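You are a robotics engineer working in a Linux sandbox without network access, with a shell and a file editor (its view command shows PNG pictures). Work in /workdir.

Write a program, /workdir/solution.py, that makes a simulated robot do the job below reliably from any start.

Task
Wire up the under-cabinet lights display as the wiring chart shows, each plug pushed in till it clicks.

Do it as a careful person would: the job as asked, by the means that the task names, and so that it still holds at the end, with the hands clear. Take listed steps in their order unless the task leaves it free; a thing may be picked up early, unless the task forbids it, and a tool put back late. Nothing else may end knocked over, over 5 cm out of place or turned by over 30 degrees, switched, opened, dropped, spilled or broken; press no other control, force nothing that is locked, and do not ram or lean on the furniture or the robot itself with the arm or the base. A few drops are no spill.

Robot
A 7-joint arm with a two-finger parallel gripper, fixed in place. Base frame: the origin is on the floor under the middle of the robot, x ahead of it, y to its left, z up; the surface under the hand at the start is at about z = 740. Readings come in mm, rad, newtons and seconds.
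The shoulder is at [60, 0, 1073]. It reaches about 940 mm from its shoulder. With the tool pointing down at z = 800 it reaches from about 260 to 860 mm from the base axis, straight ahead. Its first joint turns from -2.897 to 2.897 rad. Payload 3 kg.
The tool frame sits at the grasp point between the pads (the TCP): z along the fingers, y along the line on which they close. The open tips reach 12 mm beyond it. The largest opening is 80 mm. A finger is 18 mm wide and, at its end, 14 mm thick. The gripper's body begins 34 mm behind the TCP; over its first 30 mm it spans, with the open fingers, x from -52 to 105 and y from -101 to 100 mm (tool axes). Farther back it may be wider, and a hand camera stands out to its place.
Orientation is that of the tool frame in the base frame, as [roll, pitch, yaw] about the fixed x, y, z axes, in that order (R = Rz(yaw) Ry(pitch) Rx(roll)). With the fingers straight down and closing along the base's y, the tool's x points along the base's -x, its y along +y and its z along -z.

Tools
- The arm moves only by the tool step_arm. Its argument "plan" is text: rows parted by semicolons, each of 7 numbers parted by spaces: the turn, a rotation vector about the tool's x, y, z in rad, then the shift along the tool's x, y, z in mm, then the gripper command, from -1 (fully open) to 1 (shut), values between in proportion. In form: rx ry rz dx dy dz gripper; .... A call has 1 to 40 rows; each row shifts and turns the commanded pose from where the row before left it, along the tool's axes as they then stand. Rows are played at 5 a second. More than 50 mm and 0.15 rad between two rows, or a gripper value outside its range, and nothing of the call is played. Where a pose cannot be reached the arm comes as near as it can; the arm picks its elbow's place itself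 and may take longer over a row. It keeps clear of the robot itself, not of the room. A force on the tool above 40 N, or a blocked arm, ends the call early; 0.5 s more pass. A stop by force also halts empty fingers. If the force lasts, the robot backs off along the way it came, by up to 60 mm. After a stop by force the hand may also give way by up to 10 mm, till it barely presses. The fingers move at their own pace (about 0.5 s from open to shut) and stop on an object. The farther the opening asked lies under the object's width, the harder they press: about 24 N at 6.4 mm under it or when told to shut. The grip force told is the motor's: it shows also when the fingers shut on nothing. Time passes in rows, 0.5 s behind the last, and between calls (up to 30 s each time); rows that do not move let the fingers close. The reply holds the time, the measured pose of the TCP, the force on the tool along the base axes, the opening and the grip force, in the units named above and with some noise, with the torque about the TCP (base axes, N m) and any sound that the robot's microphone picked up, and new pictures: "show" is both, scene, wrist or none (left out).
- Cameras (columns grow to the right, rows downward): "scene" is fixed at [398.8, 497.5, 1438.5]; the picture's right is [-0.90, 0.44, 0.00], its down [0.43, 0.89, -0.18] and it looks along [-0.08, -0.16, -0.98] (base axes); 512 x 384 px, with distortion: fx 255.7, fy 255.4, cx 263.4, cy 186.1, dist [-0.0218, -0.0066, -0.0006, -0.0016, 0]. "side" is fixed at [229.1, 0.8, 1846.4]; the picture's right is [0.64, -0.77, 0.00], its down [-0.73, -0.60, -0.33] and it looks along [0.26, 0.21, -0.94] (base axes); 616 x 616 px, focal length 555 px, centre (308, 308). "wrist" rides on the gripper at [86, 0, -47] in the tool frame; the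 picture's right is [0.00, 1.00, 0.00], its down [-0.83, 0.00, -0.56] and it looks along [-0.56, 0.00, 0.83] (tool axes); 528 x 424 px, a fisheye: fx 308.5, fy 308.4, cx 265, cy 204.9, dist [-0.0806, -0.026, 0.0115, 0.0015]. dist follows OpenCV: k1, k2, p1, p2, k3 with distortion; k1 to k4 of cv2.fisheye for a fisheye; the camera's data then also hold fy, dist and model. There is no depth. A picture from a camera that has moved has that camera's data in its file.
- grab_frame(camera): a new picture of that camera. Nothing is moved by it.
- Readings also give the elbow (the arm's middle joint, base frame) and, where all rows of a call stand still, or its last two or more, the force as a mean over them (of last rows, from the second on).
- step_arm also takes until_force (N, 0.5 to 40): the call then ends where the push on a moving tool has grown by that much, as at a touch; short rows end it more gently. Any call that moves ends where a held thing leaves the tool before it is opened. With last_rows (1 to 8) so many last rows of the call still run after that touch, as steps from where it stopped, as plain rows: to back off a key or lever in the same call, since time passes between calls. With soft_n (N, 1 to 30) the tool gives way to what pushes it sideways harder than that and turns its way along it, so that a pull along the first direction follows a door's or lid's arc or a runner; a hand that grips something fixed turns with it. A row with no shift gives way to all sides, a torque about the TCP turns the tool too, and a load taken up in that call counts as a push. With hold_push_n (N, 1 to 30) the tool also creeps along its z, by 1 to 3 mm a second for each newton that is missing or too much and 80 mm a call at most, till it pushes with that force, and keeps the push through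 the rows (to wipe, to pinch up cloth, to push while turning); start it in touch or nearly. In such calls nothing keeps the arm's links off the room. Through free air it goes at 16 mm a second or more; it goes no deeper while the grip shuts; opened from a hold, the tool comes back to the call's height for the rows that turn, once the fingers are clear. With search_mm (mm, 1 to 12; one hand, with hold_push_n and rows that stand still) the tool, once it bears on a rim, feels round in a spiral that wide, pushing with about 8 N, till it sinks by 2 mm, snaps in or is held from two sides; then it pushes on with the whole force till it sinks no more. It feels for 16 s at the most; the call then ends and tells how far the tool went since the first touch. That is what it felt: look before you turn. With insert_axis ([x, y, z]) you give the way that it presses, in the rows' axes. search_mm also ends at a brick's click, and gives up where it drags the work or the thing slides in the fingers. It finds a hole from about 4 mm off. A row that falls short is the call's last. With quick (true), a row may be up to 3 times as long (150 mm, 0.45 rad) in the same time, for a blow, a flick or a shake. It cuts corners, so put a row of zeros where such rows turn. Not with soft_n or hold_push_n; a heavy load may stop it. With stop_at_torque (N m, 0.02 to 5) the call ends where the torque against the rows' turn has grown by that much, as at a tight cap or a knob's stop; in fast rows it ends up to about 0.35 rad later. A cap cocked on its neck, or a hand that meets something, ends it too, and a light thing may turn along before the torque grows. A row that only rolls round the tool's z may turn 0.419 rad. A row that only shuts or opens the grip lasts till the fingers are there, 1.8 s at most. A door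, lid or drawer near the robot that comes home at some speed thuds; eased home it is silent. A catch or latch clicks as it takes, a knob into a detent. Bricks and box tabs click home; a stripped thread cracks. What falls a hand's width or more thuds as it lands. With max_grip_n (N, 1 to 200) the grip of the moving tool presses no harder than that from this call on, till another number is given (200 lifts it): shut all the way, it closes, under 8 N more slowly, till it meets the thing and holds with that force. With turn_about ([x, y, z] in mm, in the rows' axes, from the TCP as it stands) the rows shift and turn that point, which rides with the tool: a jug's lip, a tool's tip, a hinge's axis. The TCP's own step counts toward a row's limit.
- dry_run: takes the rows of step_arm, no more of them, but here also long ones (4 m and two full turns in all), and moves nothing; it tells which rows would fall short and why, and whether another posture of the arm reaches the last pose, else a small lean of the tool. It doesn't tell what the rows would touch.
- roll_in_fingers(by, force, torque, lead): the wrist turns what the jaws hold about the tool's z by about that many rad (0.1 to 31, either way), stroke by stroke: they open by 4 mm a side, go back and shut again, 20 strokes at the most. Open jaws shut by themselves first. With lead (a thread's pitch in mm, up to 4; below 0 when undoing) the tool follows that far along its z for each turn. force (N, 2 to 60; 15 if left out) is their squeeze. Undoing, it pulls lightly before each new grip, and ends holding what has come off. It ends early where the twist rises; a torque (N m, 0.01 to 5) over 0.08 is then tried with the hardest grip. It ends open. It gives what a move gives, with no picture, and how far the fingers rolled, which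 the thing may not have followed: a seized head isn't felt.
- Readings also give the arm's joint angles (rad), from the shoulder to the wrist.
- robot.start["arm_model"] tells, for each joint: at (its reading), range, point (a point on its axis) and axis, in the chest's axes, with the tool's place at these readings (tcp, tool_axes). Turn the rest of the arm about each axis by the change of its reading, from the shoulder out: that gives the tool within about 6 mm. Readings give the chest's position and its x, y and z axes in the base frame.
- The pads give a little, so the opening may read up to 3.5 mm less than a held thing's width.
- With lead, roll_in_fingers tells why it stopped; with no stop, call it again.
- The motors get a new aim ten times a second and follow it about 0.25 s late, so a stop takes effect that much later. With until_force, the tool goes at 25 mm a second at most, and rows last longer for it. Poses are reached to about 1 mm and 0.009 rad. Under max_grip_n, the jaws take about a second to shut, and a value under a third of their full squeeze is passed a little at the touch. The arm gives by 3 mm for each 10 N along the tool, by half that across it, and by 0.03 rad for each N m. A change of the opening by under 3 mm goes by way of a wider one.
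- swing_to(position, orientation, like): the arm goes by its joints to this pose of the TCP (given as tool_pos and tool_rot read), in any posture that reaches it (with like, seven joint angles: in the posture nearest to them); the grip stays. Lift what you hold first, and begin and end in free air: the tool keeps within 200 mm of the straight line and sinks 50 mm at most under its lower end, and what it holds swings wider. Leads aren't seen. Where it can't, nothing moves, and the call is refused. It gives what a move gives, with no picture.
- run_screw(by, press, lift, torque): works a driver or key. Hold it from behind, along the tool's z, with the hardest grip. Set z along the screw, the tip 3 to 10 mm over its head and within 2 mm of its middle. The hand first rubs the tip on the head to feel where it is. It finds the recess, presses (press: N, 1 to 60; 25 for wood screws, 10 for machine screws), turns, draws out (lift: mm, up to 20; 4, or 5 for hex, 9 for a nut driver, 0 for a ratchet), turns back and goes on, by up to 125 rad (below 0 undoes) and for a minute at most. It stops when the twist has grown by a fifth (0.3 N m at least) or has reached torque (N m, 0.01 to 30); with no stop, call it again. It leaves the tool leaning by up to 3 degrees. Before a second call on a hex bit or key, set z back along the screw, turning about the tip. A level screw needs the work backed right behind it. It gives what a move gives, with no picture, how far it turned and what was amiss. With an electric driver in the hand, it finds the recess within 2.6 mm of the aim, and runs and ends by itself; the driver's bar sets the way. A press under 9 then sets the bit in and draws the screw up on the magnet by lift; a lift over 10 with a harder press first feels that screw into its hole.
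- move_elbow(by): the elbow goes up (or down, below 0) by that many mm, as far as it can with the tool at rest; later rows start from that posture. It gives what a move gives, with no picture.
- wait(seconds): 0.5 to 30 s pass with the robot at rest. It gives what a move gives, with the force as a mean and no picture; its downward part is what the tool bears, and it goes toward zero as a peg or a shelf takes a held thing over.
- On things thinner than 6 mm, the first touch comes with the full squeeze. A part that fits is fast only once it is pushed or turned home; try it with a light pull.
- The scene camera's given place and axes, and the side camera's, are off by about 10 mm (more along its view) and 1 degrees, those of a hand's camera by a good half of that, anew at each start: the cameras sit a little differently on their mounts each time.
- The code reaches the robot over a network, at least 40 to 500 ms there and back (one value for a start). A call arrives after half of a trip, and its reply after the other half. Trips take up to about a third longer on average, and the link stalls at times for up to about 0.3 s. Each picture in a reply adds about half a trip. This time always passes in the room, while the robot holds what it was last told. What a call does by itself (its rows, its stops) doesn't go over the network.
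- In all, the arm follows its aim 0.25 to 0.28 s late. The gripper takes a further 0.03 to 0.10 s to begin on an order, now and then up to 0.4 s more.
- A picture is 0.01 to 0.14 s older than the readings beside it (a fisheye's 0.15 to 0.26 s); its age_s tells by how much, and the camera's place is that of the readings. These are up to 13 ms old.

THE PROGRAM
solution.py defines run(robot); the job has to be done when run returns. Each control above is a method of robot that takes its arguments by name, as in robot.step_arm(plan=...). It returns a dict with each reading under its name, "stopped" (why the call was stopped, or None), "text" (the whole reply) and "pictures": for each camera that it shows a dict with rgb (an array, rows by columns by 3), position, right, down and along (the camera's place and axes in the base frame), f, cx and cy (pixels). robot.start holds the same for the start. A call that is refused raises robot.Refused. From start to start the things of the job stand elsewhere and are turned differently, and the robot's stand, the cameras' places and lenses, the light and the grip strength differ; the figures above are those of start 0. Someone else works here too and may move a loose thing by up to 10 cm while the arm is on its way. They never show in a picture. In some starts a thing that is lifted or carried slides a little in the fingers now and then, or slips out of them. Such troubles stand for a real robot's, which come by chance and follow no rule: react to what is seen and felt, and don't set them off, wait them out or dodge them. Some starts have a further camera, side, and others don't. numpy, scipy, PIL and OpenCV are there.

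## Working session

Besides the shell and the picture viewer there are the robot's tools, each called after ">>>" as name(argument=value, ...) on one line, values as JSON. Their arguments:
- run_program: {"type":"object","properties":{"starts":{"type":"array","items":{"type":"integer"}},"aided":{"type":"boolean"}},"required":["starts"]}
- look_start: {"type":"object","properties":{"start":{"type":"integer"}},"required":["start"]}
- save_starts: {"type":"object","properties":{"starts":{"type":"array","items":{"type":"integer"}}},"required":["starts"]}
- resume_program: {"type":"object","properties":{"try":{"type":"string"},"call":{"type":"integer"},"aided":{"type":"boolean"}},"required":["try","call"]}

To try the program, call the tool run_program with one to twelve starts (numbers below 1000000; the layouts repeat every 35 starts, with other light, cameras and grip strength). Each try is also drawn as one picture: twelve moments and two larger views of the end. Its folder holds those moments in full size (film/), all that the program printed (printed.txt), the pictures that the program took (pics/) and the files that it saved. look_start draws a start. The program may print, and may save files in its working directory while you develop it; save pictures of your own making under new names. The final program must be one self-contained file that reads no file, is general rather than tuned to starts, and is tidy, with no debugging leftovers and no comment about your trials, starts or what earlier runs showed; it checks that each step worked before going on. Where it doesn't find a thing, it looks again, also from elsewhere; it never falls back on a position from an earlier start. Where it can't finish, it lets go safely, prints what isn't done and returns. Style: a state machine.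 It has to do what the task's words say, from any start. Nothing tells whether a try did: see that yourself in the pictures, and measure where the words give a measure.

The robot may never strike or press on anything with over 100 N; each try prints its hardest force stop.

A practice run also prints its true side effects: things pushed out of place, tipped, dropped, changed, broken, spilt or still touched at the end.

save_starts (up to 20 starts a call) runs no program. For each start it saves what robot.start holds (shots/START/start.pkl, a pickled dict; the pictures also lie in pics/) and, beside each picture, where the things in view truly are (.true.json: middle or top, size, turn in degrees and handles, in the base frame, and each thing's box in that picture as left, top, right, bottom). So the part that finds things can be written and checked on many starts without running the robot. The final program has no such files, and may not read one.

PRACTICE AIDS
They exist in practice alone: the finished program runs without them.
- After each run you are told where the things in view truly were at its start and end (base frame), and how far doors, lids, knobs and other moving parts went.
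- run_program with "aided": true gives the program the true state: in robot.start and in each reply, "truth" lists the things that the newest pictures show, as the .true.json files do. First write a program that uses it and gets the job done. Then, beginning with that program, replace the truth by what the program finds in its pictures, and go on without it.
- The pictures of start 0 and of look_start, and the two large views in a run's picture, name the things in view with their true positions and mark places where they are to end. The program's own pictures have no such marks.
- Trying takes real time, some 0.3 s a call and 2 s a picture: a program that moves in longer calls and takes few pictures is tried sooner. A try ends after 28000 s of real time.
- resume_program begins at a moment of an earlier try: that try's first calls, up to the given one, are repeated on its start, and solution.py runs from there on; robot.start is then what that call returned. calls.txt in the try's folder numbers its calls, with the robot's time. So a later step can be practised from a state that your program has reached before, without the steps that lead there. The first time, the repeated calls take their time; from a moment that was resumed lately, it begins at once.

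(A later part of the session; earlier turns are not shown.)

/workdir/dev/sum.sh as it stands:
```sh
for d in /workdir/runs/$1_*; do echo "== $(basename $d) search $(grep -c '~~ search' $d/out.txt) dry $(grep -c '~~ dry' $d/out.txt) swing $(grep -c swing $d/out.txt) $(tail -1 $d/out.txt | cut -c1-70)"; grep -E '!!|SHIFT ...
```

```bash
cd /workdir; bash dev/sum.sh 027 100 22
```

```text
== 027_start24 search 4 dry 0 swing 12 !! Not done: still to be plugged in are 2 of the red lead's plugs.
 ~~ heard thud
 ~~ heard thud, thud, thud
!! BRING_LEAD: INJECTED drop at
143 v29 find_cable FAILED red at (555 175 188|-21 29) 79 [(361 -240 -734|-38 0), (345 -263 -732|-22 
!! FIND_CABLE: found no loose red plug
!! CARRY: INJECTED drop at
!! BRING_LEAD: INJECTED drop at
!! CARRY: INJECTED drop at
434 v53 choose_shift yellow->5 None skew 0.00 tilt 0.30 z 15 cost 2 SHIFT th 4 at [286 -83 15. ] to 
 ~~ heard thud
!! CARRY: INJECTED drop at
492 v57 choose_shift yellow->5 None skew 0.00 tilt -0.00 z 12 cost 2 SHIFT th 4 at [280 -71 12.9] to
816 v89 find_cable FAILED red at (556 172 187|-22 28) 79 [(361 -240 -734|-38 0), (345 -263 -732|-22 
!! FIND_CABLE: found no loose red plug
882 v99 find_cable FAILED red at (556 178 190|-22 29) 79 [(361 -240 -734|-38 0), (345 -263 -732|-22 
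!! FIND_CABLE: found no loose red plug
948 v109 find_cable FAILED red at (552 177 185|-21 29) 79 [(361 -240 -734|-38 0), (345 -263 -732|-22
!! FIND_CABLE: found no loose red plug
== 027_start31 search 4 dry 0 swing 7 !! Done: all leads are plugged in as the chart shows.
!! CARRY: INJECTED drop at
!! CARRY: INJECTED drop at
 ~~ heard thud
!! BRING_LEAD: INJECTED drop at
!! CARRY: INJECTED drop at
!! INJECTED miss
440 v36 back_out w 12 inhand (4 -0 -1|-0 -1)
453 v36 square_up 
== 027_start32 search 3 dry 0 swing 27 !! Not done: still to be plugged in are 2 of the yellow lead's plugs.
 ~~ heard thud
!! BRING_LEAD: INJECTED drop at
117 v24 choose_shift blue->6 (1, 398, -117) skew 0.30 tilt -0.00 z 12 cost 4 SHIFT th 4 at [625 -55.
154 v27 choose_shift blue->9 (-1, 401, -117) skew 0.00 tilt -0.00 z 12 cost 3 SHIFT th 4 at [679 -71
!! CARRY: INJECTED drop at
!! BRING_LEAD: INJECTED drop at
!! CHOOSE_SHIFT: found no grip on the black lead
!! CHOOSE_SHIFT: found no grip on the black lead
337 v48 choose_shift black->1 (-1, -31, -117) skew -0.55 tilt -0.00 z 17 cost 9 SHIFT th 13 at [-133
 ~~ heard thud
!! BRING_LEAD: INJECTED drop at
528 v62 choose_shift yellow->7 (-1, 229, -117) skew -0.30 tilt -0.00 z 12 cost 18 SHIFT th 4 at [-27
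!! TAKE: the fingers do not hold the lead as they should
566 v65 choose_shift yellow->7 (-1, 229, -117) skew 0.30 tilt -0.00 z 12 cost 18 SHIFT th 4 at [-266
!! TAKE: the plug is no longer where it was seen
!! TAKE: the plug is no longer where it was seen
 ~~ heard thud
!! BRING_LEAD: INJECTED drop at
1020 v103 choose_shift yellow->7 (-1, 209, -117) skew 0.00 tilt -0.00 z 12 cost 5 SHIFT th 4 at [-26
1061 v107 choose_shift yellow->7 (-1, 209, -117) skew -0.30 tilt -0.00 z 12 cost 3 SHIFT th 4 at [-2
!! TAKE: the plug is no longer where it was seen
!! TAKE: the plug is no longer where it was seen
== 027_start4 search 2 dry 0 swing 11 !! Not done: still to be plugged in are 2 of the yellow lead's plugs.
 ~~ heard thud
!! BRING_LEAD: INJECTED drop at
117 v21 choose_shift red->4 (1, 348, -117) skew 0.00 tilt -0.00 z 12 cost 3 SHIFT th 4 at [691 59 12
 ~~ heard thud
 ~~ heard thud, thud, thud
!! BRING_LEAD: INJECTED drop at
469 v54 find_cable FAILED yellow at (600 -38 187|-90 29) 80 [(5 -238 -731|8 -9), (21 -405 -688|45 0)
!! FIND_CABLE: found no loose yellow plug
!! INJECTED miss
574 v58 back_out w 11 inhand (4 -0 -0|0 -1)
586 v58 square_up 
 ~~ heard thud
!! CARRY: INJECTED drop at
 ~~ heard thud
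!! BRING_LEAD: INJECTED drop at
903 v86 find_cable FAILED yellow at (541 185 186|-21 29) 79 [(4 -237 -731|8 -9), (21 -405 -688|46 0)
!! FIND_CABLE: found no loose yellow plug
985 v96 find_cable FAILED yellow at (544 185 187|-21 29) 79 [(4 -237 -731|8 -9), (21 -405 -688|46 0)
!! FIND_CABLE: found no loose yellow plug
1064 v106 find_cable FAILED yellow at (544 181 188|-21 29) 79 [(3 -236 -731|8 -9), (21 -405 -688|46 
!! FIND_CABLE: found no loose yellow plug
== 027_start8 search 7 dry 19 swing 8 !! Done: all leads are plugged in as the chart shows.
!! CARRY: INJECTED drop at
300 v31 choose_shift blue->9 None skew 0.00 tilt -0.00 z 12 cost 4 SHIFT th 4 at [ 420. -113 12.9] t
 ~~ heard thud
!! BRING_LEAD: INJECTED drop at
 ~~ heard thud
!! BRING_LEAD: INJECTED drop at
493 v45 choose_shift yellow->7 (-1, 149, -89) skew 0.00 tilt -0.55 z 15 cost 5 SHIFT th 4 at [ -28 -
!! TAKE: the fingers do not hold the lead as they should
531 v48 choose_shift yellow->7 (-1, 149, -89) skew 0.00 tilt -0.55 z 15 cost 5 SHIFT th 4 at [ -29 -
!! INJECTED miss
647 v50 back_out w 12 inhand (1 0 0|-0 -0)
659 v50 square_up 
!! INJECTED miss
846 v59 back_out w 11 inhand (1 -0 0|-0 -0)
862 v59 square_up 
 ~~ stopped in row 2: the arm was blocked (arm near the robots body); the commanded pose is n
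!! CARRY: stopped in row 2: the arm was blocked (arm near the robots body); the commanded pose is no
866 v60 lay_down 
```

```bash
cd /workdir; cat src/*.py dev/wrap.py > solution.py; python3 - <<'E'
import random
random.seed(5); print([l+35*random.randrange(2,10**random.choice([1,2,3,4])+3) for l in (0,1,4,5,6,7,10,11,12,13,16,17)])
E
```

```text
[26635, 28561, 319, 2980, 146, 252, 141445, 311861, 397, 118, 1906, 6597]
```

```bash
cd /workdir && ls && wc -l src/*.py solution.py && cat dev/wrap.py && cat dev/sum.sh
```

```text
dev
pics
runs
shots
solution.py
src
src_022
start0
v
   217 src/a_head.py
   119 src/b_display.py
    79 src/c_chart.py
   258 src/d_plugs.py
   184 src/e_arm.py
   275 src/f_plan.py
   585 src/g_job.py
  1779 solution.py
  3496 total

# ---- development wrapper
def run(robot):
    import pickle,time,sys,traceback,builtins
    np.set_printoptions(precision=1,suppress=True,linewidth=200)
    out=open('out.txt','w'); log={'views':[],'calls':[]}; tr=list(robot.start.get('truth',[])); cur=['']; T=[0]; last=[robot.start]; known={}
    def P(*a): builtins.print(*a,file=out,flush=True)
    globals()['print']=lambda *a: P('!!',*a)
    def f(p): return 'None' if p is None else '(%.1f %.1f %.1f|%.0f %.0f)'%(*p.p,np.degrees(p.yaw),np.degrees(np.arcsin(p.R[2,0])))
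    def true(c): return [plug_pose(*job.arm.frame.into(t['centre']),np.radians(t['yaw']+90)-job.arm.frame.yaw,np.radians(t['tilt']-90)) for t in tr if t['name']==f'{c} plug']
    class R:
        start=robot.start; Refused=robot.Refused
        def __getattr__(s,n):
            def call(**k):
                r=getattr(robot,n)(**k)
                if r.get('truth'): tr[:]=r['truth']
                if 'tool_pos' in r:
                    last[0]=r; T[0]=r['t']
                    log['calls'].append((cur[0],n,{a:b for a,b in k.items() if a!='plan'},{a:b for a,b in r.items() if a!='pictures'}))
                    if 'out of reach' in r['text']: P('   ~~ SHORT',[l for l in r['text'].split('\n') if 'out of reach' in l][0][:150])
                    if r['stopped'] and 'as was asked' not in r['stopped']: P('   ~~',r['stopped'][:90])
                    if r.get('heard') and r['heard']!='snap': P('   ~~ heard',r['heard'])
                    if 'search_mm' in k: P('   ~~ search',k['search_mm'],r.get('the tool went since the first touch'),r.get('heard'))
                    if n=='swing_to': P('   swing',np.array(r['joint angles']))
                if n=='dry_run' and r.get('would fall short'): P('   ~~ dry',r['would fall short'][-150:][:150])
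                if n=='grab_frame': log['views'].append((f'{cur[0]} {job.colour}',dict(last[0],truth=r.get('truth'),pictures=None),r['pictures'][k['camera']])); log.setdefault('filled',[]).append(set(job.room.filled)); e=job.grip and job.grip.plug_at(job.arm.pose); log.setdefault('held',[]).append(e and (e.p,e.R))
                return r
            return call
    job=Job(R())
    def inhand():
        t=true(job.colour)
        if not t: return ''
        t=min(t,key=lambda p:np.linalg.norm(p.p-job.arm.pose.p)); return 'inhand '+f((job.arm.pose*job.grip.tool.inverse()*job.grip.plug).inverse()*t)
    def hook(name):
        g=getattr(job,name)
        def h():
            cur[0]=name; c0=time.process_time()
            try: s=g()
            except Exception:
                P(f'{T[0]:.0f} v{len(log["views"])-1} {name} FAILED {job.colour} at',f(job.arm.pose),job.arm.width,[f(p) for p in true(job.colour)],job.arm.joints); raise
            a=job.arm; x=''
            if name=='measure_display': x=f'{a.frame.p} {np.degrees(a.frame.yaw):.1f} mount {a.mount.p} sh {a.shoulder}'
            if name=='read_chart': x=f'{f(job.room.chart)} {job.wiring=={"black":(0,1),"green":(2,3),"red":(4,8),"yellow":(5,7),"blue":(6,9)}}'
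            if name=='find_plug':
                t=true(job.colour); x=f'{job.colour} {f(job.plug)} {job.held_up_by.get(job.colour) or ""} {s.name}'
                if t and job.plug: x+=' err '+f(job.plug.inverse()*min(t,key=lambda p:np.linalg.norm(p.p-job.plug.p)))
            if name=='look_at_sockets': x=str([(l.socket,l.side,int(l.x),round(float(l.cost),1)) for l in job.landings.values()])
            if name=='find_cable': x=f(job.plug)
            if name in('choose_grip','choose_shift') and s is State.TAKE:
                G=job.grip; x=f'{job.colour}->{job.socket} {job.landing and (job.landing.side,int(job.landing.x),int(job.landing.y))} skew {wrap(G.plug.yaw-job.plug.yaw):.2f} tilt {np.arcsin(-G.tool.R[2,0]):.2f} z {G.tool.p[2]:.1f} cost {G.cost:.1f}'+(f' SHIFT th {G.thickness} at {G.tool.p} to {f(job.resting_place)}' if job.resting_place else '')
            if name in('take','carry','back_out'): x=f'w {a.width} {inhand()} q {a.joints}'
            if name=='push_in': x=str([f(p) for p in true(job.colour)])
            if name not in('next_lead','check_sockets','find_display'): P(f'{T[0]:.0f} v{len(log["views"])-1} {name} [{time.process_time()-c0:.0f}s] {x}')
            return s
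        setattr(job,name,h)
    for s in State:
        if s is not State.DONE: hook(s.name.lower())
    try: job.run()
    except Exception: P('!! CRASH',traceback.format_exc())
    finally:
        log['D']=(job.arm.frame.p,job.arm.frame.R); log['mount']=(job.arm.mount.p,job.arm.mount.R); log['chart']=(job.room.chart.p,job.room.chart.R)
        pickle.dump(log,open('log.pkl','wb'))
for d in /workdir/runs/$1_*; do echo "== $(basename $d) search $(grep -c '~~ search' $d/out.txt) dry $(grep -c '~~ dry' $d/out.txt) swing $(grep -c swing $d/out.txt) $(tail -1 $d/out.txt | cut -c1-70)"; grep -E '!!|SHIFT|SHORT|heard|limit|find_cable|lay_down|back_out|square_up|unplug|~~ stopped' $d/out.txt | grep -vE 'Done: all|Not done|it sank and bears|INJECTED slide' | tr -s ' ' | sed -E "s/ (q )?\[[-0-9. ]+\]$//; s/\.[0-9]([ |)])/\1/g; s/'//g; s/\[[0-9]+s\] //" | cut -c1-${2:-170} | head -${3:-25}; done
```

>>> run_program(starts=[26635,28561,319,2980,146,252,141445,311861,397,118,1906,6597])

```text
start 26635: the program ran to its end; ended at 846 s after 463 calls; force stops 0; side effects: none; picture: runs/028_start26635/film.png
truly, at the start (base frame, mm): black lead middle [69.0, 594.0, 743.0]; black plug middle [176.0, 573.0, 746.0], turned -120.0 degrees; black plug middle [140.0, 511.0, 746.0], turned -120.0 degrees; green lead middle [307.0, 720.0, 743.0]; green plug middle [401.0, 664.0, 746.0], turned -140.0 degrees; green plug middle [346.0, 618.0, 746.0], turned -140.0 degrees; red lead middle [805.0, -30.0, 743.0]; red plug middle [705.0, 14.0, 746.0], turned 47.0 degrees; red plug middle [755.0, 67.0, 746.0], turned 47.0 degrees; yellow lead middle [146.0, 433.0, 743.0]; yellow plug middle [233.0, 366.0, 746.0], turned -147.0 degrees; yellow plug middle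 [172.0, 327.0, 746.0], turned -147.0 degrees; blue lead middle [612.0, -15.0, 743.0]; blue plug middle [512.0, 27.0, 746.0], turned 48.0 degrees; blue plug middle [560.0, 80.0, 746.0], turned 48.0 degrees
truly, at the end (base frame, mm): black lead middle [228.0, 360.0, 763.0]; black plug middle [276.0, 453.0, 785.0], turned -46.0 degrees; black plug middle [321.0, 408.0, 785.0], turned -46.0 degrees; green lead middle [306.0, 282.0, 763.0]; green plug middle [357.0, 373.0, 785.0], turned -45.0 degrees; green plug middle [394.0, 335.0, 785.0], turned -45.0 degrees; red lead middle [444.0, 166.0, 762.0]; red plug middle [426.0, 303.0, 785.0], turned -45.0 degrees; red plug middle [580.0, 150.0, 785.0], turned -45.0 degrees; yellow lead middle [427.0, 163.0, 763.0]; yellow plug middle [458.0, 271.0, 786.0], turned -45.0 degrees; yellow plug middle [533.0, 196.0, 785.0], turned -45.0 degrees; blue lead middle [495.0, 108.0, 762.0]; blue plug middle [490.0, 239.0, 785.0], turned -45.0 degrees; blue plug middle [626.0, 103.0, 785.0], turned -45.0 degrees; wiring chart middle [613.0, 520.0, 873.0], turned -46.0 degrees

start 28561: the program ran to its end; ended at 857 s after 490 calls; force stops 0; side effects: none; picture: runs/028_start28561/film.png
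truly, at the start (base frame, mm): black lead middle [180.0, 619.0, 743.0]; black plug middle [268.0, 555.0, 746.0], turned -145.0 degrees; black plug middle [209.0, 514.0, 746.0], turned -145.0 degrees; green lead middle [315.0, 705.0, 743.0]; green plug middle [374.0, 614.0, 746.0], turned -166.0 degrees; green plug middle [305.0, 597.0, 746.0], turned -166.0 degrees; red lead middle [861.0, 123.0, 743.0]; red plug middle [786.0, 202.0, 746.0], turned 24.0 degrees; red plug middle [852.0, 232.0, 746.0], turned 24.0 degrees; yellow lead middle [159.0, 516.0, 743.0]; yellow plug middle [250.0, 448.0, 746.0], turned -153.0 degrees; yellow plug middle [186.0, 415.0, 746.0], turned -153.0 degrees; blue lead middle [728.0, -4.0, 743.0]; blue plug middle [619.0, 7.0, 746.0], turned 65.0 degrees; blue plug middle [650.0, 72.0, 746.0], turned 65.0 degrees; wiring chart middle [627.0, 494.0, 873.0], turned -50.0 degrees
truly, at the end (base frame, mm): black lead middle [300.0, 359.0, 764.0]; black plug middle [347.0, 453.0, 785.0], turned -45.0 degrees; black plug middle [392.0, 408.0, 785.0], turned -45.0 degrees; green lead middle [376.0, 283.0, 763.0]; green plug middle [427.0, 373.0, 785.0], turned -45.0 degrees; green plug middle [465.0, 335.0, 785.0], turned -45.0 degrees; red lead middle [515.0, 167.0, 760.0]; red plug middle [497.0, 303.0, 785.0], turned -45.0 degrees; red plug middle [650.0, 150.0, 785.0], turned -45.0 degrees; yellow lead middle [506.0, 156.0, 763.0]; yellow plug middle [529.0, 271.0, 785.0], turned -45.0 degrees; yellow plug middle [604.0, 196.0, 785.0], turned -45.0 degrees; blue lead middle [565.0, 108.0, 763.0]; blue plug middle [561.0, 239.0, 785.0], turned -45.0 degrees; blue plug middle [697.0, 103.0, 785.0], turned -45.0 degrees; wiring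 chart middle [627.0, 494.0, 873.0], turned -50.0 degrees

start 319: the program ran to its end; ended at 798 s after 453 calls; force stops 0; side effects: none; picture: runs/028_start319/film.png
truly, at the start (base frame, mm): black lead middle [419.0, 379.0, 743.0]; black plug middle [480.0, 289.0, 746.0], turned -165.0 degrees; black plug middle [411.0, 270.0, 746.0], turned -165.0 degrees; green lead middle [588.0, 332.0, 743.0]; green plug middle [667.0, 257.0, 746.0], turned -153.0 degrees; green plug middle [603.0, 224.0, 746.0], turned -153.0 degrees; red lead middle [612.0, -541.0, 743.0]; red plug middle [600.0, -433.0, 746.0], turned -13.0 degrees; red plug middle [670.0, -449.0, 746.0], turned -13.0 degrees; yellow lead middle [361.0, 291.0, 743.0]; yellow plug middle [386.0, 180.0, 746.0], turned 166.0 degrees; yellow plug middle [316.0, 198.0, 746.0], turned 166.0 degrees; blue lead middle [334.0, -393.0, 743.0]; blue plug middle [346.0, -285.0, 746.0], turned -26.0 degrees; blue plug middle [411.0, -316.0, 746.0], turned -26.0 degrees
truly, at the end (base frame, mm): black lead middle [366.0, 142.0, 763.0]; black plug middle [466.0, 175.0, 785.0], turned -90.0 degrees; black plug middle [466.0, 112.0, 785.0], turned -90.0 degrees; green lead middle [366.0, 33.0, 763.0]; green plug middle [466.0, 62.0, 785.0], turned -91.0 degrees; green plug middle [466.0, 8.0, 785.0], turned -90.0 degrees; red lead middle [382.0, -146.0, 762.0]; red plug middle [466.0, -37.0, 785.0], turned -90.0 degrees; red plug middle [466.0, -254.0, 785.0], turned -90.0 degrees; yellow lead middle [368.0, -147.0, 763.0]; yellow plug middle [466.0, -82.0, 785.0], turned -90.0 degrees; yellow plug middle [466.0, -188.0, 785.0], turned -90.0 degrees; blue lead middle [377.0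, -223.0, 762.0]; blue plug middle [466.0, -127.0, 785.0], turned -90.0 degrees; blue plug middle [466.0, -320.0, 785.0], turned -90.0 degrees; wiring chart middle [769.0, -183.0, 873.0], turned -85.0 degrees

start 2980: the program ran to its end; ended at 979 s after 592 calls; force stops 0; side effects: none; picture: runs/028_start2980/film.png
truly, at the start (base frame, mm): black lead middle [255.0, 227.0, 743.0]; black plug middle [339.0, 158.0, 746.0], turned -149.0 degrees; black plug middle [277.0, 121.0, 746.0], turned -149.0 degrees; green lead middle [555.0, 310.0, 743.0]; green plug middle [592.0, 208.0, 746.0], turned -179.0 degrees; green plug middle [520.0, 207.0, 746.0], turned -179.0 degrees; red lead middle [492.0, -556.0, 743.0]; red plug middle [429.0, -467.0, 746.0], turned 16.0 degrees; red plug middle [498.0, -447.0, 746.0], turned 16.0 degrees; yellow lead middle [271.0, 330.0, 744.0]; yellow plug middle [322.0, 234.0, 746.0], turned -172.0 degrees; yellow plug middle [251.0, 222.0, 747.0], turned -171.0 degrees; blue lead middle [361.0, -495.0, 743.0]; blue plug middle [321.0, -394.0, 746.0], turned 2.0 degrees; blue plug middle [392.0, -391.0, 746.0], turned 2.0 degrees
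truly, at the end (base frame, mm): black lead middle [316.0, 142.0, 762.0]; black plug middle [416.0, 175.0, 785.0], turned -90.0 degrees; black plug middle [415.0, 111.0, 784.0], turned -90.0 degrees; green lead middle [317.0, 32.0, 761.0]; green plug middle [415.0, 62.0, 784.0], turned -91.0 degrees; green plug middle [416.0, 8.0, 785.0], turned -90.0 degrees; red lead middle [333.0, -140.0, 761.0]; red plug middle [416.0, -37.0, 785.0], turned -90.0 degrees; red plug middle [416.0, -254.0, 785.0], turned -90.0 degrees; yellow lead middle [329.0, -134.0, 765.0]; yellow plug middle [416.0, -188.0, 785.0], turned -90.0 degrees; yellow plug middle [416.0, -82.0, 785.0], turned -90.0 degrees; blue lead middle [327.0, -222.0, 762.0]; blue plug middle [416.0, -127.0, 785.0], turned -90.0 degrees; blue plug middle [416.0, -320.0, 785.0], turned -90.0 degrees; wiring chart middle [645.0, -176.0, 873.0], turned -81.0 degrees

start 146: the program ran to its end; ended at 718 s after 475 calls; force stops 0; side effects: none; picture: runs/028_start146/film.png
truly, at the start (base frame, mm): black lead middle [219.0, 745.0, 747.0]; black plug middle [284.0, 656.0, 748.0], turned -163.0 degrees; black plug middle [209.0, 635.0, 747.0], turned -163.0 degrees; green lead middle [185.0, 730.0, 743.0]; green plug middle [287.0, 699.0, 746.0], turned -128.0 degrees; green plug middle [247.0, 638.0, 746.0], turned -130.0 degrees; red lead middle [845.0, 84.0, 743.0]; red plug middle [743.0, 122.0, 746.0], turned 50.0 degrees; red plug middle [789.0, 177.0, 746.0], turned 50.0 degrees; yellow lead middle [152.0, 483.0, 743.0]; yellow plug middle [245.0, 427.0, 746.0], turned -140.0 degrees; yellow plug middle [190.0, 381.0, 746.0], turned -140.0 degrees; blue lead middle [674.0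, -9.0, 743.0]; blue plug middle [567.0, 13.0, 746.0], turned 59.0 degrees; blue plug middle [604.0, 75.0, 746.0], turned 59.0 degrees
truly, at the end (base frame, mm): black lead middle [227.0, 432.0, 763.0]; black plug middle [276.0, 524.0, 786.0], turned -45.0 degrees; black plug middle [321.0, 479.0, 785.0], turned -45.0 degrees; green lead middle [304.0, 355.0, 763.0]; green plug middle [357.0, 443.0, 785.0], turned -45.0 degrees; green plug middle [394.0, 406.0, 785.0], turned -45.0 degrees; red lead middle [444.0, 237.0, 761.0]; red plug middle [426.0, 374.0, 785.0], turned -45.0 degrees; red plug middle [580.0, 220.0, 785.0], turned -45.0 degrees; yellow lead middle [426.0, 235.0, 763.0]; yellow plug middle [458.0, 342.0, 785.0], turned -45.0 degrees; yellow plug middle [533.0, 267.0, 785.0], turned -46.0 degrees; blue lead middle [494.0, 180.0, 764.0]; blue plug middle [490.0, 310.0, 785.0], turned -45.0 degrees; blue plug middle [626.0, 174.0, 785.0], turned -45.0 degrees; wiring chart middle [682.0, 504.0, 873.0], turned -57.0 degrees

start 252: the program ran to its end; ended at 739 s after 483 calls; force stops 0; side effects: none; picture: runs/028_start252/film.png
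truly, at the start (base frame, mm): black lead middle [313.0, 130.0, 743.0]; black plug middle [391.0, 53.0, 746.0], turned -154.0 degrees; black plug middle [327.0, 21.0, 746.0], turned -153.0 degrees; green lead middle [736.0, 219.0, 743.0]; green plug middle [737.0, 110.0, 746.0], turned 161.0 degrees; green plug middle [669.0, 133.0, 746.0], turned 161.0 degrees; red lead middle [506.0, -660.0, 743.0]; red plug middle [445.0, -570.0, 746.0], turned 15.0 degrees; red plug middle [515.0, -552.0, 746.0], turned 15.0 degrees; yellow lead middle [309.0, 258.0, 743.0]; yellow plug middle [360.0, 161.0, 746.0], turned -172.0 degrees; yellow plug middle [289.0, 150.0, 747.0], turned -171.0 degrees; blue lead middle [399.0, -555.0, 743.0]; blue plug middle [378.0, -453.0, 746.0], turned -1.0 degrees; blue plug middle [450.0, -454.0, 746.0], turned 0.0 degrees
truly, at the end (base frame, mm): black lead middle [366.0, 41.0, 763.0]; black plug middle [466.0, 75.0, 785.0], turned -89.0 degrees; black plug middle [466.0, 11.0, 785.0], turned -89.0 degrees; green lead middle [366.0, -64.0, 763.0]; green plug middle [466.0, -39.0, 785.0], turned -90.0 degrees; green plug middle [466.0, -92.0, 785.0], turned -90.0 degrees; red lead middle [382.0, -247.0, 760.0]; red plug middle [466.0, -137.0, 785.0], turned -89.0 degrees; red plug middle [465.0, -354.0, 784.0], turned -90.0 degrees; yellow lead middle [368.0, -236.0, 762.0]; yellow plug middle [466.0, -182.0, 785.0], turned -90.0 degrees; yellow plug middle [466.0, -288.0, 785.0], turned -90.0 degrees; blue lead middle [377.0, -318.0, 762.0]; blue plug middle [466.0, -227.0, 785.0], turned -90.0 degrees; blue plug middle [466.0, -420.0, 785.0], turned -90.0 degrees; wiring chart middle [781.0, -210.0, 873.0], turned -79.0 degrees

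start 141445: the program ran to its end; ended at 840 s after 466 calls; force stops 0; side effects: none; picture: runs/028_start141445/film.png
truly, at the start (base frame, mm): black lead middle [136.0, 468.0, 743.0]; black plug middle [233.0, 420.0, 746.0], turned -138.0 degrees; black plug middle [182.0, 368.0, 746.0], turned -135.0 degrees; green lead middle [123.0, 659.0, 743.0]; green plug middle [216.0, 601.0, 746.0], turned -141.0 degrees; green plug middle [160.0, 556.0, 746.0], turned -141.0 degrees; red lead middle [806.0, 1.0, 743.0]; red plug middle [705.0, 41.0, 746.0], turned 49.0 degrees; red plug middle [752.0, 95.0, 746.0], turned 49.0 degrees; yellow lead middle [72.0, 527.0, 744.0]; yellow plug middle [141.0, 443.0, 747.0], turned -158.0 degrees; yellow plug middle [77.0, 418.0, 746.0], turned -160.0 degrees; blue lead middle [723.0, -82.0, 743.0]; blue plug middle [623.0, -40.0, 746.0], turned 48.0 degrees; blue plug middle [671.0, 13.0, 746.0], turned 48.0 degrees; wiring chart middle [651.0, 389.0, 873.0], turned -52.0 degrees
truly, at the end (base frame, mm): black lead middle [230.0, 359.0, 763.0]; black plug middle [276.0, 453.0, 785.0], turned -45.0 degrees; black plug middle [321.0, 408.0, 785.0], turned -45.0 degrees; green lead middle [306.0, 283.0, 763.0]; green plug middle [356.0, 373.0, 785.0], turned -45.0 degrees; green plug middle [394.0, 335.0, 785.0], turned -45.0 degrees; red lead middle [444.0, 167.0, 761.0]; red plug middle [426.0, 303.0, 785.0], turned -45.0 degrees; red plug middle [580.0, 150.0, 785.0], turned -45.0 degrees; yellow lead middle [426.0, 164.0, 763.0]; yellow plug middle [458.0, 271.0, 785.0], turned -45.0 degrees; yellow plug middle [533.0, 196.0, 785.0], turned -45.0 degrees; blue lead middle [494.0, 109.0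, 763.0]; blue plug middle [490.0, 239.0, 785.0], turned -45.0 degrees; blue plug middle [626.0, 103.0, 785.0], turned -45.0 degrees; wiring chart middle [651.0, 389.0, 873.0], turned -52.0 degrees

start 311861: the program ran to its end; ended at 679 s after 456 calls; force stops 0; side effects: none; picture: runs/028_start311861/film.png
truly, at the start (base frame, mm): black lead middle [86.0, 682.0, 743.0]; black plug middle [142.0, 589.0, 746.0], turned -168.0 degrees; black plug middle [72.0, 574.0, 746.0], turned -168.0 degrees; green lead middle [220.0, 789.0, 743.0]; green plug middle [329.0, 777.0, 746.0], turned -116.0 degrees; green plug middle [298.0, 712.0, 746.0], turned -116.0 degrees; red lead middle [830.0, 158.0, 743.0]; red plug middle [722.0, 164.0, 746.0], turned 68.0 degrees; red plug middle [749.0, 230.0, 746.0], turned 68.0 degrees; yellow lead middle [4.0, 518.0, 743.0]; yellow plug middle [113.0, 517.0, 746.0], turned -110.0 degrees; yellow plug middle [88.0, 449.0, 746.0], turned -110.0 degrees; blue lead middle [658.0, 20.0, 743.0]; blue plug middle [549.0, 23.0, 746.0], turned 69.0 degrees; blue plug middle [575.0, 90.0, 746.0], turned 69.0 degrees
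truly, at the end (base frame, mm): black lead middle [159.0, 430.0, 763.0]; black plug middle [206.0, 524.0, 785.0], turned -45.0 degrees; black plug middle [251.0, 479.0, 785.0], turned -45.0 degrees; green lead middle [236.0, 353.0, 763.0]; green plug middle [286.0, 444.0, 785.0], turned -46.0 degrees; green plug middle [324.0, 406.0, 785.0], turned -45.0 degrees; red lead middle [373.0, 237.0, 762.0]; red plug middle [356.0, 374.0, 785.0], turned -45.0 degrees; red plug middle [509.0, 220.0, 785.0], turned -45.0 degrees; yellow lead middle [356.0, 234.0, 763.0]; yellow plug middle [387.0, 342.0, 785.0], turned -45.0 degrees; yellow plug middle [462.0, 267.0, 785.0], turned -45.0 degrees; blue lead middle [424.0, 179.0, 763.0]; blue plug middle [419.0, 310.0, 785.0], turned -45.0 degrees; blue plug middle [556.0, 174.0, 785.0], turned -45.0 degrees; wiring chart middle [562.0, 587.0, 873.0], turned -29.0 degrees

start 397: the program ran to its end; ended at 814 s after 447 calls; force stops 0; side effects: none; picture: runs/028_start397/film.png
truly, at the start (base frame, mm): black lead middle [181.0, 682.0, 743.0]; black plug middle [242.0, 592.0, 746.0], turned -165.0 degrees; black plug middle [172.0, 573.0, 746.0], turned -165.0 degrees; green lead middle [371.0, 718.0, 743.0]; green plug middle [445.0, 638.0, 746.0], turned -156.0 degrees; green plug middle [379.0, 609.0, 746.0], turned -156.0 degrees; red lead middle [862.0, 25.0, 743.0]; red plug middle [753.0, 25.0, 746.0], turned 71.0 degrees; red plug middle [776.0, 93.0, 746.0], turned 71.0 degrees; yellow lead middle [113.0, 507.0, 743.0]; yellow plug middle [218.0, 478.0, 746.0], turned -125.0 degrees; yellow plug middle [177.0, 419.0, 746.0], turned -125.0 degrees; blue lead middle [671.0,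 -96.0, 743.0]; blue plug middle [616.0, -2.0, 746.0], turned 11.0 degrees; blue plug middle [687.0, 12.0, 746.0], turned 11.0 degrees
truly, at the end (base frame, mm): black lead middle [264.0, 395.0, 762.0]; black plug middle [312.0, 488.0, 785.0], turned -45.0 degrees; black plug middle [356.0, 443.0, 784.0], turned -45.0 degrees; green lead middle [341.0, 318.0, 763.0]; green plug middle [392.0, 408.0, 785.0], turned -45.0 degrees; green plug middle [430.0, 370.0, 785.0], turned -45.0 degrees; red lead middle [479.0, 202.0, 761.0]; red plug middle [461.0, 339.0, 785.0], turned -45.0 degrees; red plug middle [615.0, 185.0, 785.0], turned -45.0 degrees; yellow lead middle [462.0, 199.0, 762.0]; yellow plug middle [493.0, 307.0, 785.0], turned -45.0 degrees; yellow plug middle [568.0, 232.0, 784.0], turned -45.0 degrees; blue lead middle [530.0, 144.0, 763.0]; blue plug middle [525.0, 275.0, 785.0], turned -45.0 degrees; blue plug middle [662.0, 138.0, 785.0], turned -45.0 degrees; wiring chart middle [730.0, 450.0, 873.0], turned -59.0 degrees

start 118: the program ran to its end; ended at 704 s after 470 calls; force stops 0; side effects: none; picture: runs/028_start118/film.png
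truly, at the start (base frame, mm): black lead middle [401.0, 343.0, 744.0]; black plug middle [440.0, 241.0, 746.0], turned -178.0 degrees; black plug middle [368.0, 239.0, 746.0], turned -178.0 degrees; green lead middle [439.0, 353.0, 743.0]; green plug middle [480.0, 252.0, 746.0], turned -177.0 degrees; green plug middle [408.0, 249.0, 746.0], turned -177.0 degrees; red lead middle [551.0, -584.0, 743.0]; red plug middle [464.0, -518.0, 746.0], turned 34.0 degrees; red plug middle [524.0, -478.0, 746.0], turned 34.0 degrees; yellow lead middle [342.0, 158.0, 743.0]; yellow plug middle [394.0, 62.0, 746.0], turned -171.0 degrees; yellow plug middle [322.0, 51.0, 746.0], turned -171.0 degrees; blue lead middle [354.0, -566.0, 743.0]; blue plug middle [293.0, -476.0, 746.0], turned 15.0 degrees; blue plug middle [362.0, -457.0, 746.0], turned 15.0 degrees
truly, at the end (base frame, mm): black lead middle [316.0, 92.0, 763.0]; black plug middle [416.0, 125.0, 785.0], turned -90.0 degrees; black plug middle [416.0, 61.0, 785.0], turned -90.0 degrees; green lead middle [322.0, -19.0, 764.0]; green plug middle [416.0, -42.0, 785.0], turned -90.0 degrees; green plug middle [416.0, 11.0, 785.0], turned -90.0 degrees; red lead middle [332.0, -198.0, 763.0]; red plug middle [416.0, -87.0, 785.0], turned -90.0 degrees; red plug middle [416.0, -304.0, 785.0], turned -90.0 degrees; yellow lead middle [318.0, -188.0, 761.0]; yellow plug middle [416.0, -132.0, 785.0], turned -90.0 degrees; yellow plug middle [416.0, -238.0, 785.0], turned -90.0 degrees; blue lead middle [327.0, -274.0, 761.0]; blue plug middle [416.0, -177.0, 785.0], turned -90.0 degrees; blue plug middle [416.0, -370.0, 785.0], turned -90.0 degrees; wiring chart middle [643.0, -106.0, 873.0], turned -98.0 degrees

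start 1906: the program ran to its end; ended at 694 s after 460 calls; force stops 0; side effects: none; picture: runs/028_start1906/film.png
truly, at the start (base frame, mm): black lead middle [384.0, 186.0, 743.0]; black plug middle [380.0, 86.0, 746.0], turned 158.0 degrees; black plug middle [313.0, 113.0, 746.0], turned 158.0 degrees; green lead middle [653.0, 253.0, 743.0]; green plug middle [674.0, 146.0, 746.0], turned 172.0 degrees; green plug middle [603.0, 156.0, 746.0], turned 172.0 degrees; red lead middle [513.0, -593.0, 743.0]; red plug middle [488.0, -487.0, 746.0], turned -6.0 degrees; red plug middle [559.0, -494.0, 746.0], turned -6.0 degrees; yellow lead middle [473.0, 322.0, 743.0]; yellow plug middle [448.0, 215.0, 747.0], turned 148.0 degrees; yellow plug middle [387.0, 254.0, 747.0], turned 148.0 degrees; blue lead middle [313.0, -523.0, 743.0]; blue plug middle [299.0, -415.0, 746.0], turned -12.0 degrees; blue plug middle [369.0, -430.0, 746.0], turned -12.0 degrees; wiring chart middle [723.0, -214.0, 873.0], turned -101.0 degrees
truly, at the end (base frame, mm): black lead middle [375.0, 97.0, 763.0]; black plug middle [466.0, 125.0, 785.0], turned -90.0 degrees; black plug middle [466.0, 62.0, 785.0], turned -90.0 degrees; green lead middle [366.0, -12.0, 763.0]; green plug middle [466.0, 12.0, 785.0], turned -90.0 degrees; green plug middle [466.0, -42.0, 785.0], turned -90.0 degrees; red lead middle [381.0, -197.0, 761.0]; red plug middle [465.0, -87.0, 784.0], turned -89.0 degrees; red plug middle [466.0, -304.0, 785.0], turned -90.0 degrees; yellow lead middle [367.0, -186.0, 763.0]; yellow plug middle [466.0, -132.0, 785.0], turned -90.0 degrees; yellow plug middle [466.0, -238.0, 785.0], turned -90.0 degrees; blue lead middle [376.0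, -274.0, 761.0]; blue plug middle [466.0, -177.0, 784.0], turned -90.0 degrees; blue plug middle [466.0, -370.0, 785.0], turned -90.0 degrees; wiring chart middle [723.0, -214.0, 873.0], turned -101.0 degrees

start 6597: the program ran to its end; ended at 675 s after 459 calls; force stops 0; side effects: none; picture: runs/028_start6597/film.png
truly, at the start (base frame, mm): black lead middle [125.0, 612.0, 743.0]; black plug middle [213.0, 546.0, 746.0], turned -146.0 degrees; black plug middle [153.0, 507.0, 747.0], turned -145.0 degrees; green lead middle [204.0, 680.0, 743.0]; green plug middle [313.0, 683.0, 746.0], turned -107.0 degrees; green plug middle [292.0, 615.0, 746.0], turned -107.0 degrees; red lead middle [876.0, 62.0, 743.0]; red plug middle [774.0, 102.0, 746.0], turned 49.0 degrees; red plug middle [821.0, 157.0, 746.0], turned 49.0 degrees; yellow lead middle [163.0, 537.0, 743.0]; yellow plug middle [228.0, 449.0, 746.0], turned -163.0 degrees; yellow plug middle [159.0, 428.0, 746.0], turned -162.0 degrees; blue lead middle [707.0, 14.0, 743.0]; blue plug middle [601.0, -10.0, 746.0], turned 83.0 degrees; blue plug middle [610.0, 61.0, 746.0], turned 83.0 degrees; wiring chart middle [638.0, 519.0, 873.0], turned -30.0 degrees
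truly, at the end (base frame, mm): black lead middle [235.0, 363.0, 764.0]; black plug middle [321.0, 408.0, 785.0], turned -45.0 degrees; black plug middle [276.0, 453.0, 785.0], turned -45.0 degrees; green lead middle [307.0, 282.0, 763.0]; green plug middle [357.0, 373.0, 785.0], turned -45.0 degrees; green plug middle [394.0, 335.0, 785.0], turned -45.0 degrees; red lead middle [444.0, 166.0, 762.0]; red plug middle [426.0, 303.0, 785.0], turned -44.0 degrees; red plug middle [580.0, 150.0, 785.0], turned -45.0 degrees; yellow lead middle [427.0, 163.0, 763.0]; yellow plug middle [458.0, 271.0, 785.0], turned -45.0 degrees; yellow plug middle [533.0, 196.0, 785.0], turned -45.0 degrees; blue lead middle [495.0, 109.0, 763.0]; blue plug middle [490.0, 239.0, 785.0], turned -45.0 degrees; blue plug middle [626.0, 103.0, 785.0], turned -45.0 degrees; wiring chart middle [638.0, 519.0, 873.0], turned -30.0 degrees
```

```bash
cd /workdir && bash dev/sum.sh 028 170 25
```

```text
== 028_start118 search 1 dry 0 swing 3 !! Done: all leads are plugged in as the chart shows.
324 v39 choose_shift yellow->5 None skew -0.30 tilt -0.30 z 15 cost 4 SHIFT th 4 at [ 211 -117 15. ] to (277 -77 6|80 -0)
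== 028_start141445 search 0 dry 0 swing 3 !! Done: all leads are plugged in as the chart shows.
== 028_start146 search 3 dry 0 swing 4 !! Done: all leads are plugged in as the chart shows.
== 028_start1906 search 1 dry 0 swing 3 !! Done: all leads are plugged in as the chart shows.
== 028_start252 search 2 dry 0 swing 4 !! Done: all leads are plugged in as the chart shows.
== 028_start26635 search 0 dry 0 swing 2 !! Done: all leads are plugged in as the chart shows.
== 028_start28561 search 4 dry 0 swing 3 !! Done: all leads are plugged in as the chart shows.
96 v20 choose_shift red->8 (-1, 335, -117) skew 0.30 tilt -0.00 z 12 cost 6 SHIFT th 4 at [571. 86 12.9] to (638 17 6|136 0)
== 028_start2980 search 4 dry 0 swing 3 !! Done: all leads are plugged in as the chart shows.
469 v47 choose_shift green->3 None skew 0.00 tilt -0.30 z 15 cost 4 SHIFT th 4 at [ 234 -125 15. ] to (97 -70 6|85 0)
!! TAKE: the hand met something on its way down
527 v51 choose_shift green->3 None skew -0.30 tilt -0.30 z 15 cost 4 SHIFT th 4 at [ 129 -110 15. ] to (81 -78 6|81 0)
558 v54 choose_shift green->3 None skew 0.00 tilt -0.30 z 15 cost 4 SHIFT th 4 at [ 134 -117 15. ] to (77 -70 6|90 0)
 ~~ heard pop
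600 v56 unplug 
645 v59 choose_shift green->3 None skew 0.30 tilt -0.30 z 16 cost 2 SHIFT th 13 at [ 217 -124 16.7] to (141 -94 6|79 -0)
770 v67 back_out w 11.8
== 028_start311861 search 0 dry 0 swing 4 !! Done: all leads are plugged in as the chart shows.
== 028_start319 search 2 dry 0 swing 3 !! Done: all leads are plugged in as the chart shows.
== 028_start397 search 2 dry 0 swing 3 !! Done: all leads are plugged in as the chart shows.
== 028_start6597 search 1 dry 0 swing 3 !! Done: all leads are plugged in as the chart shows.
```

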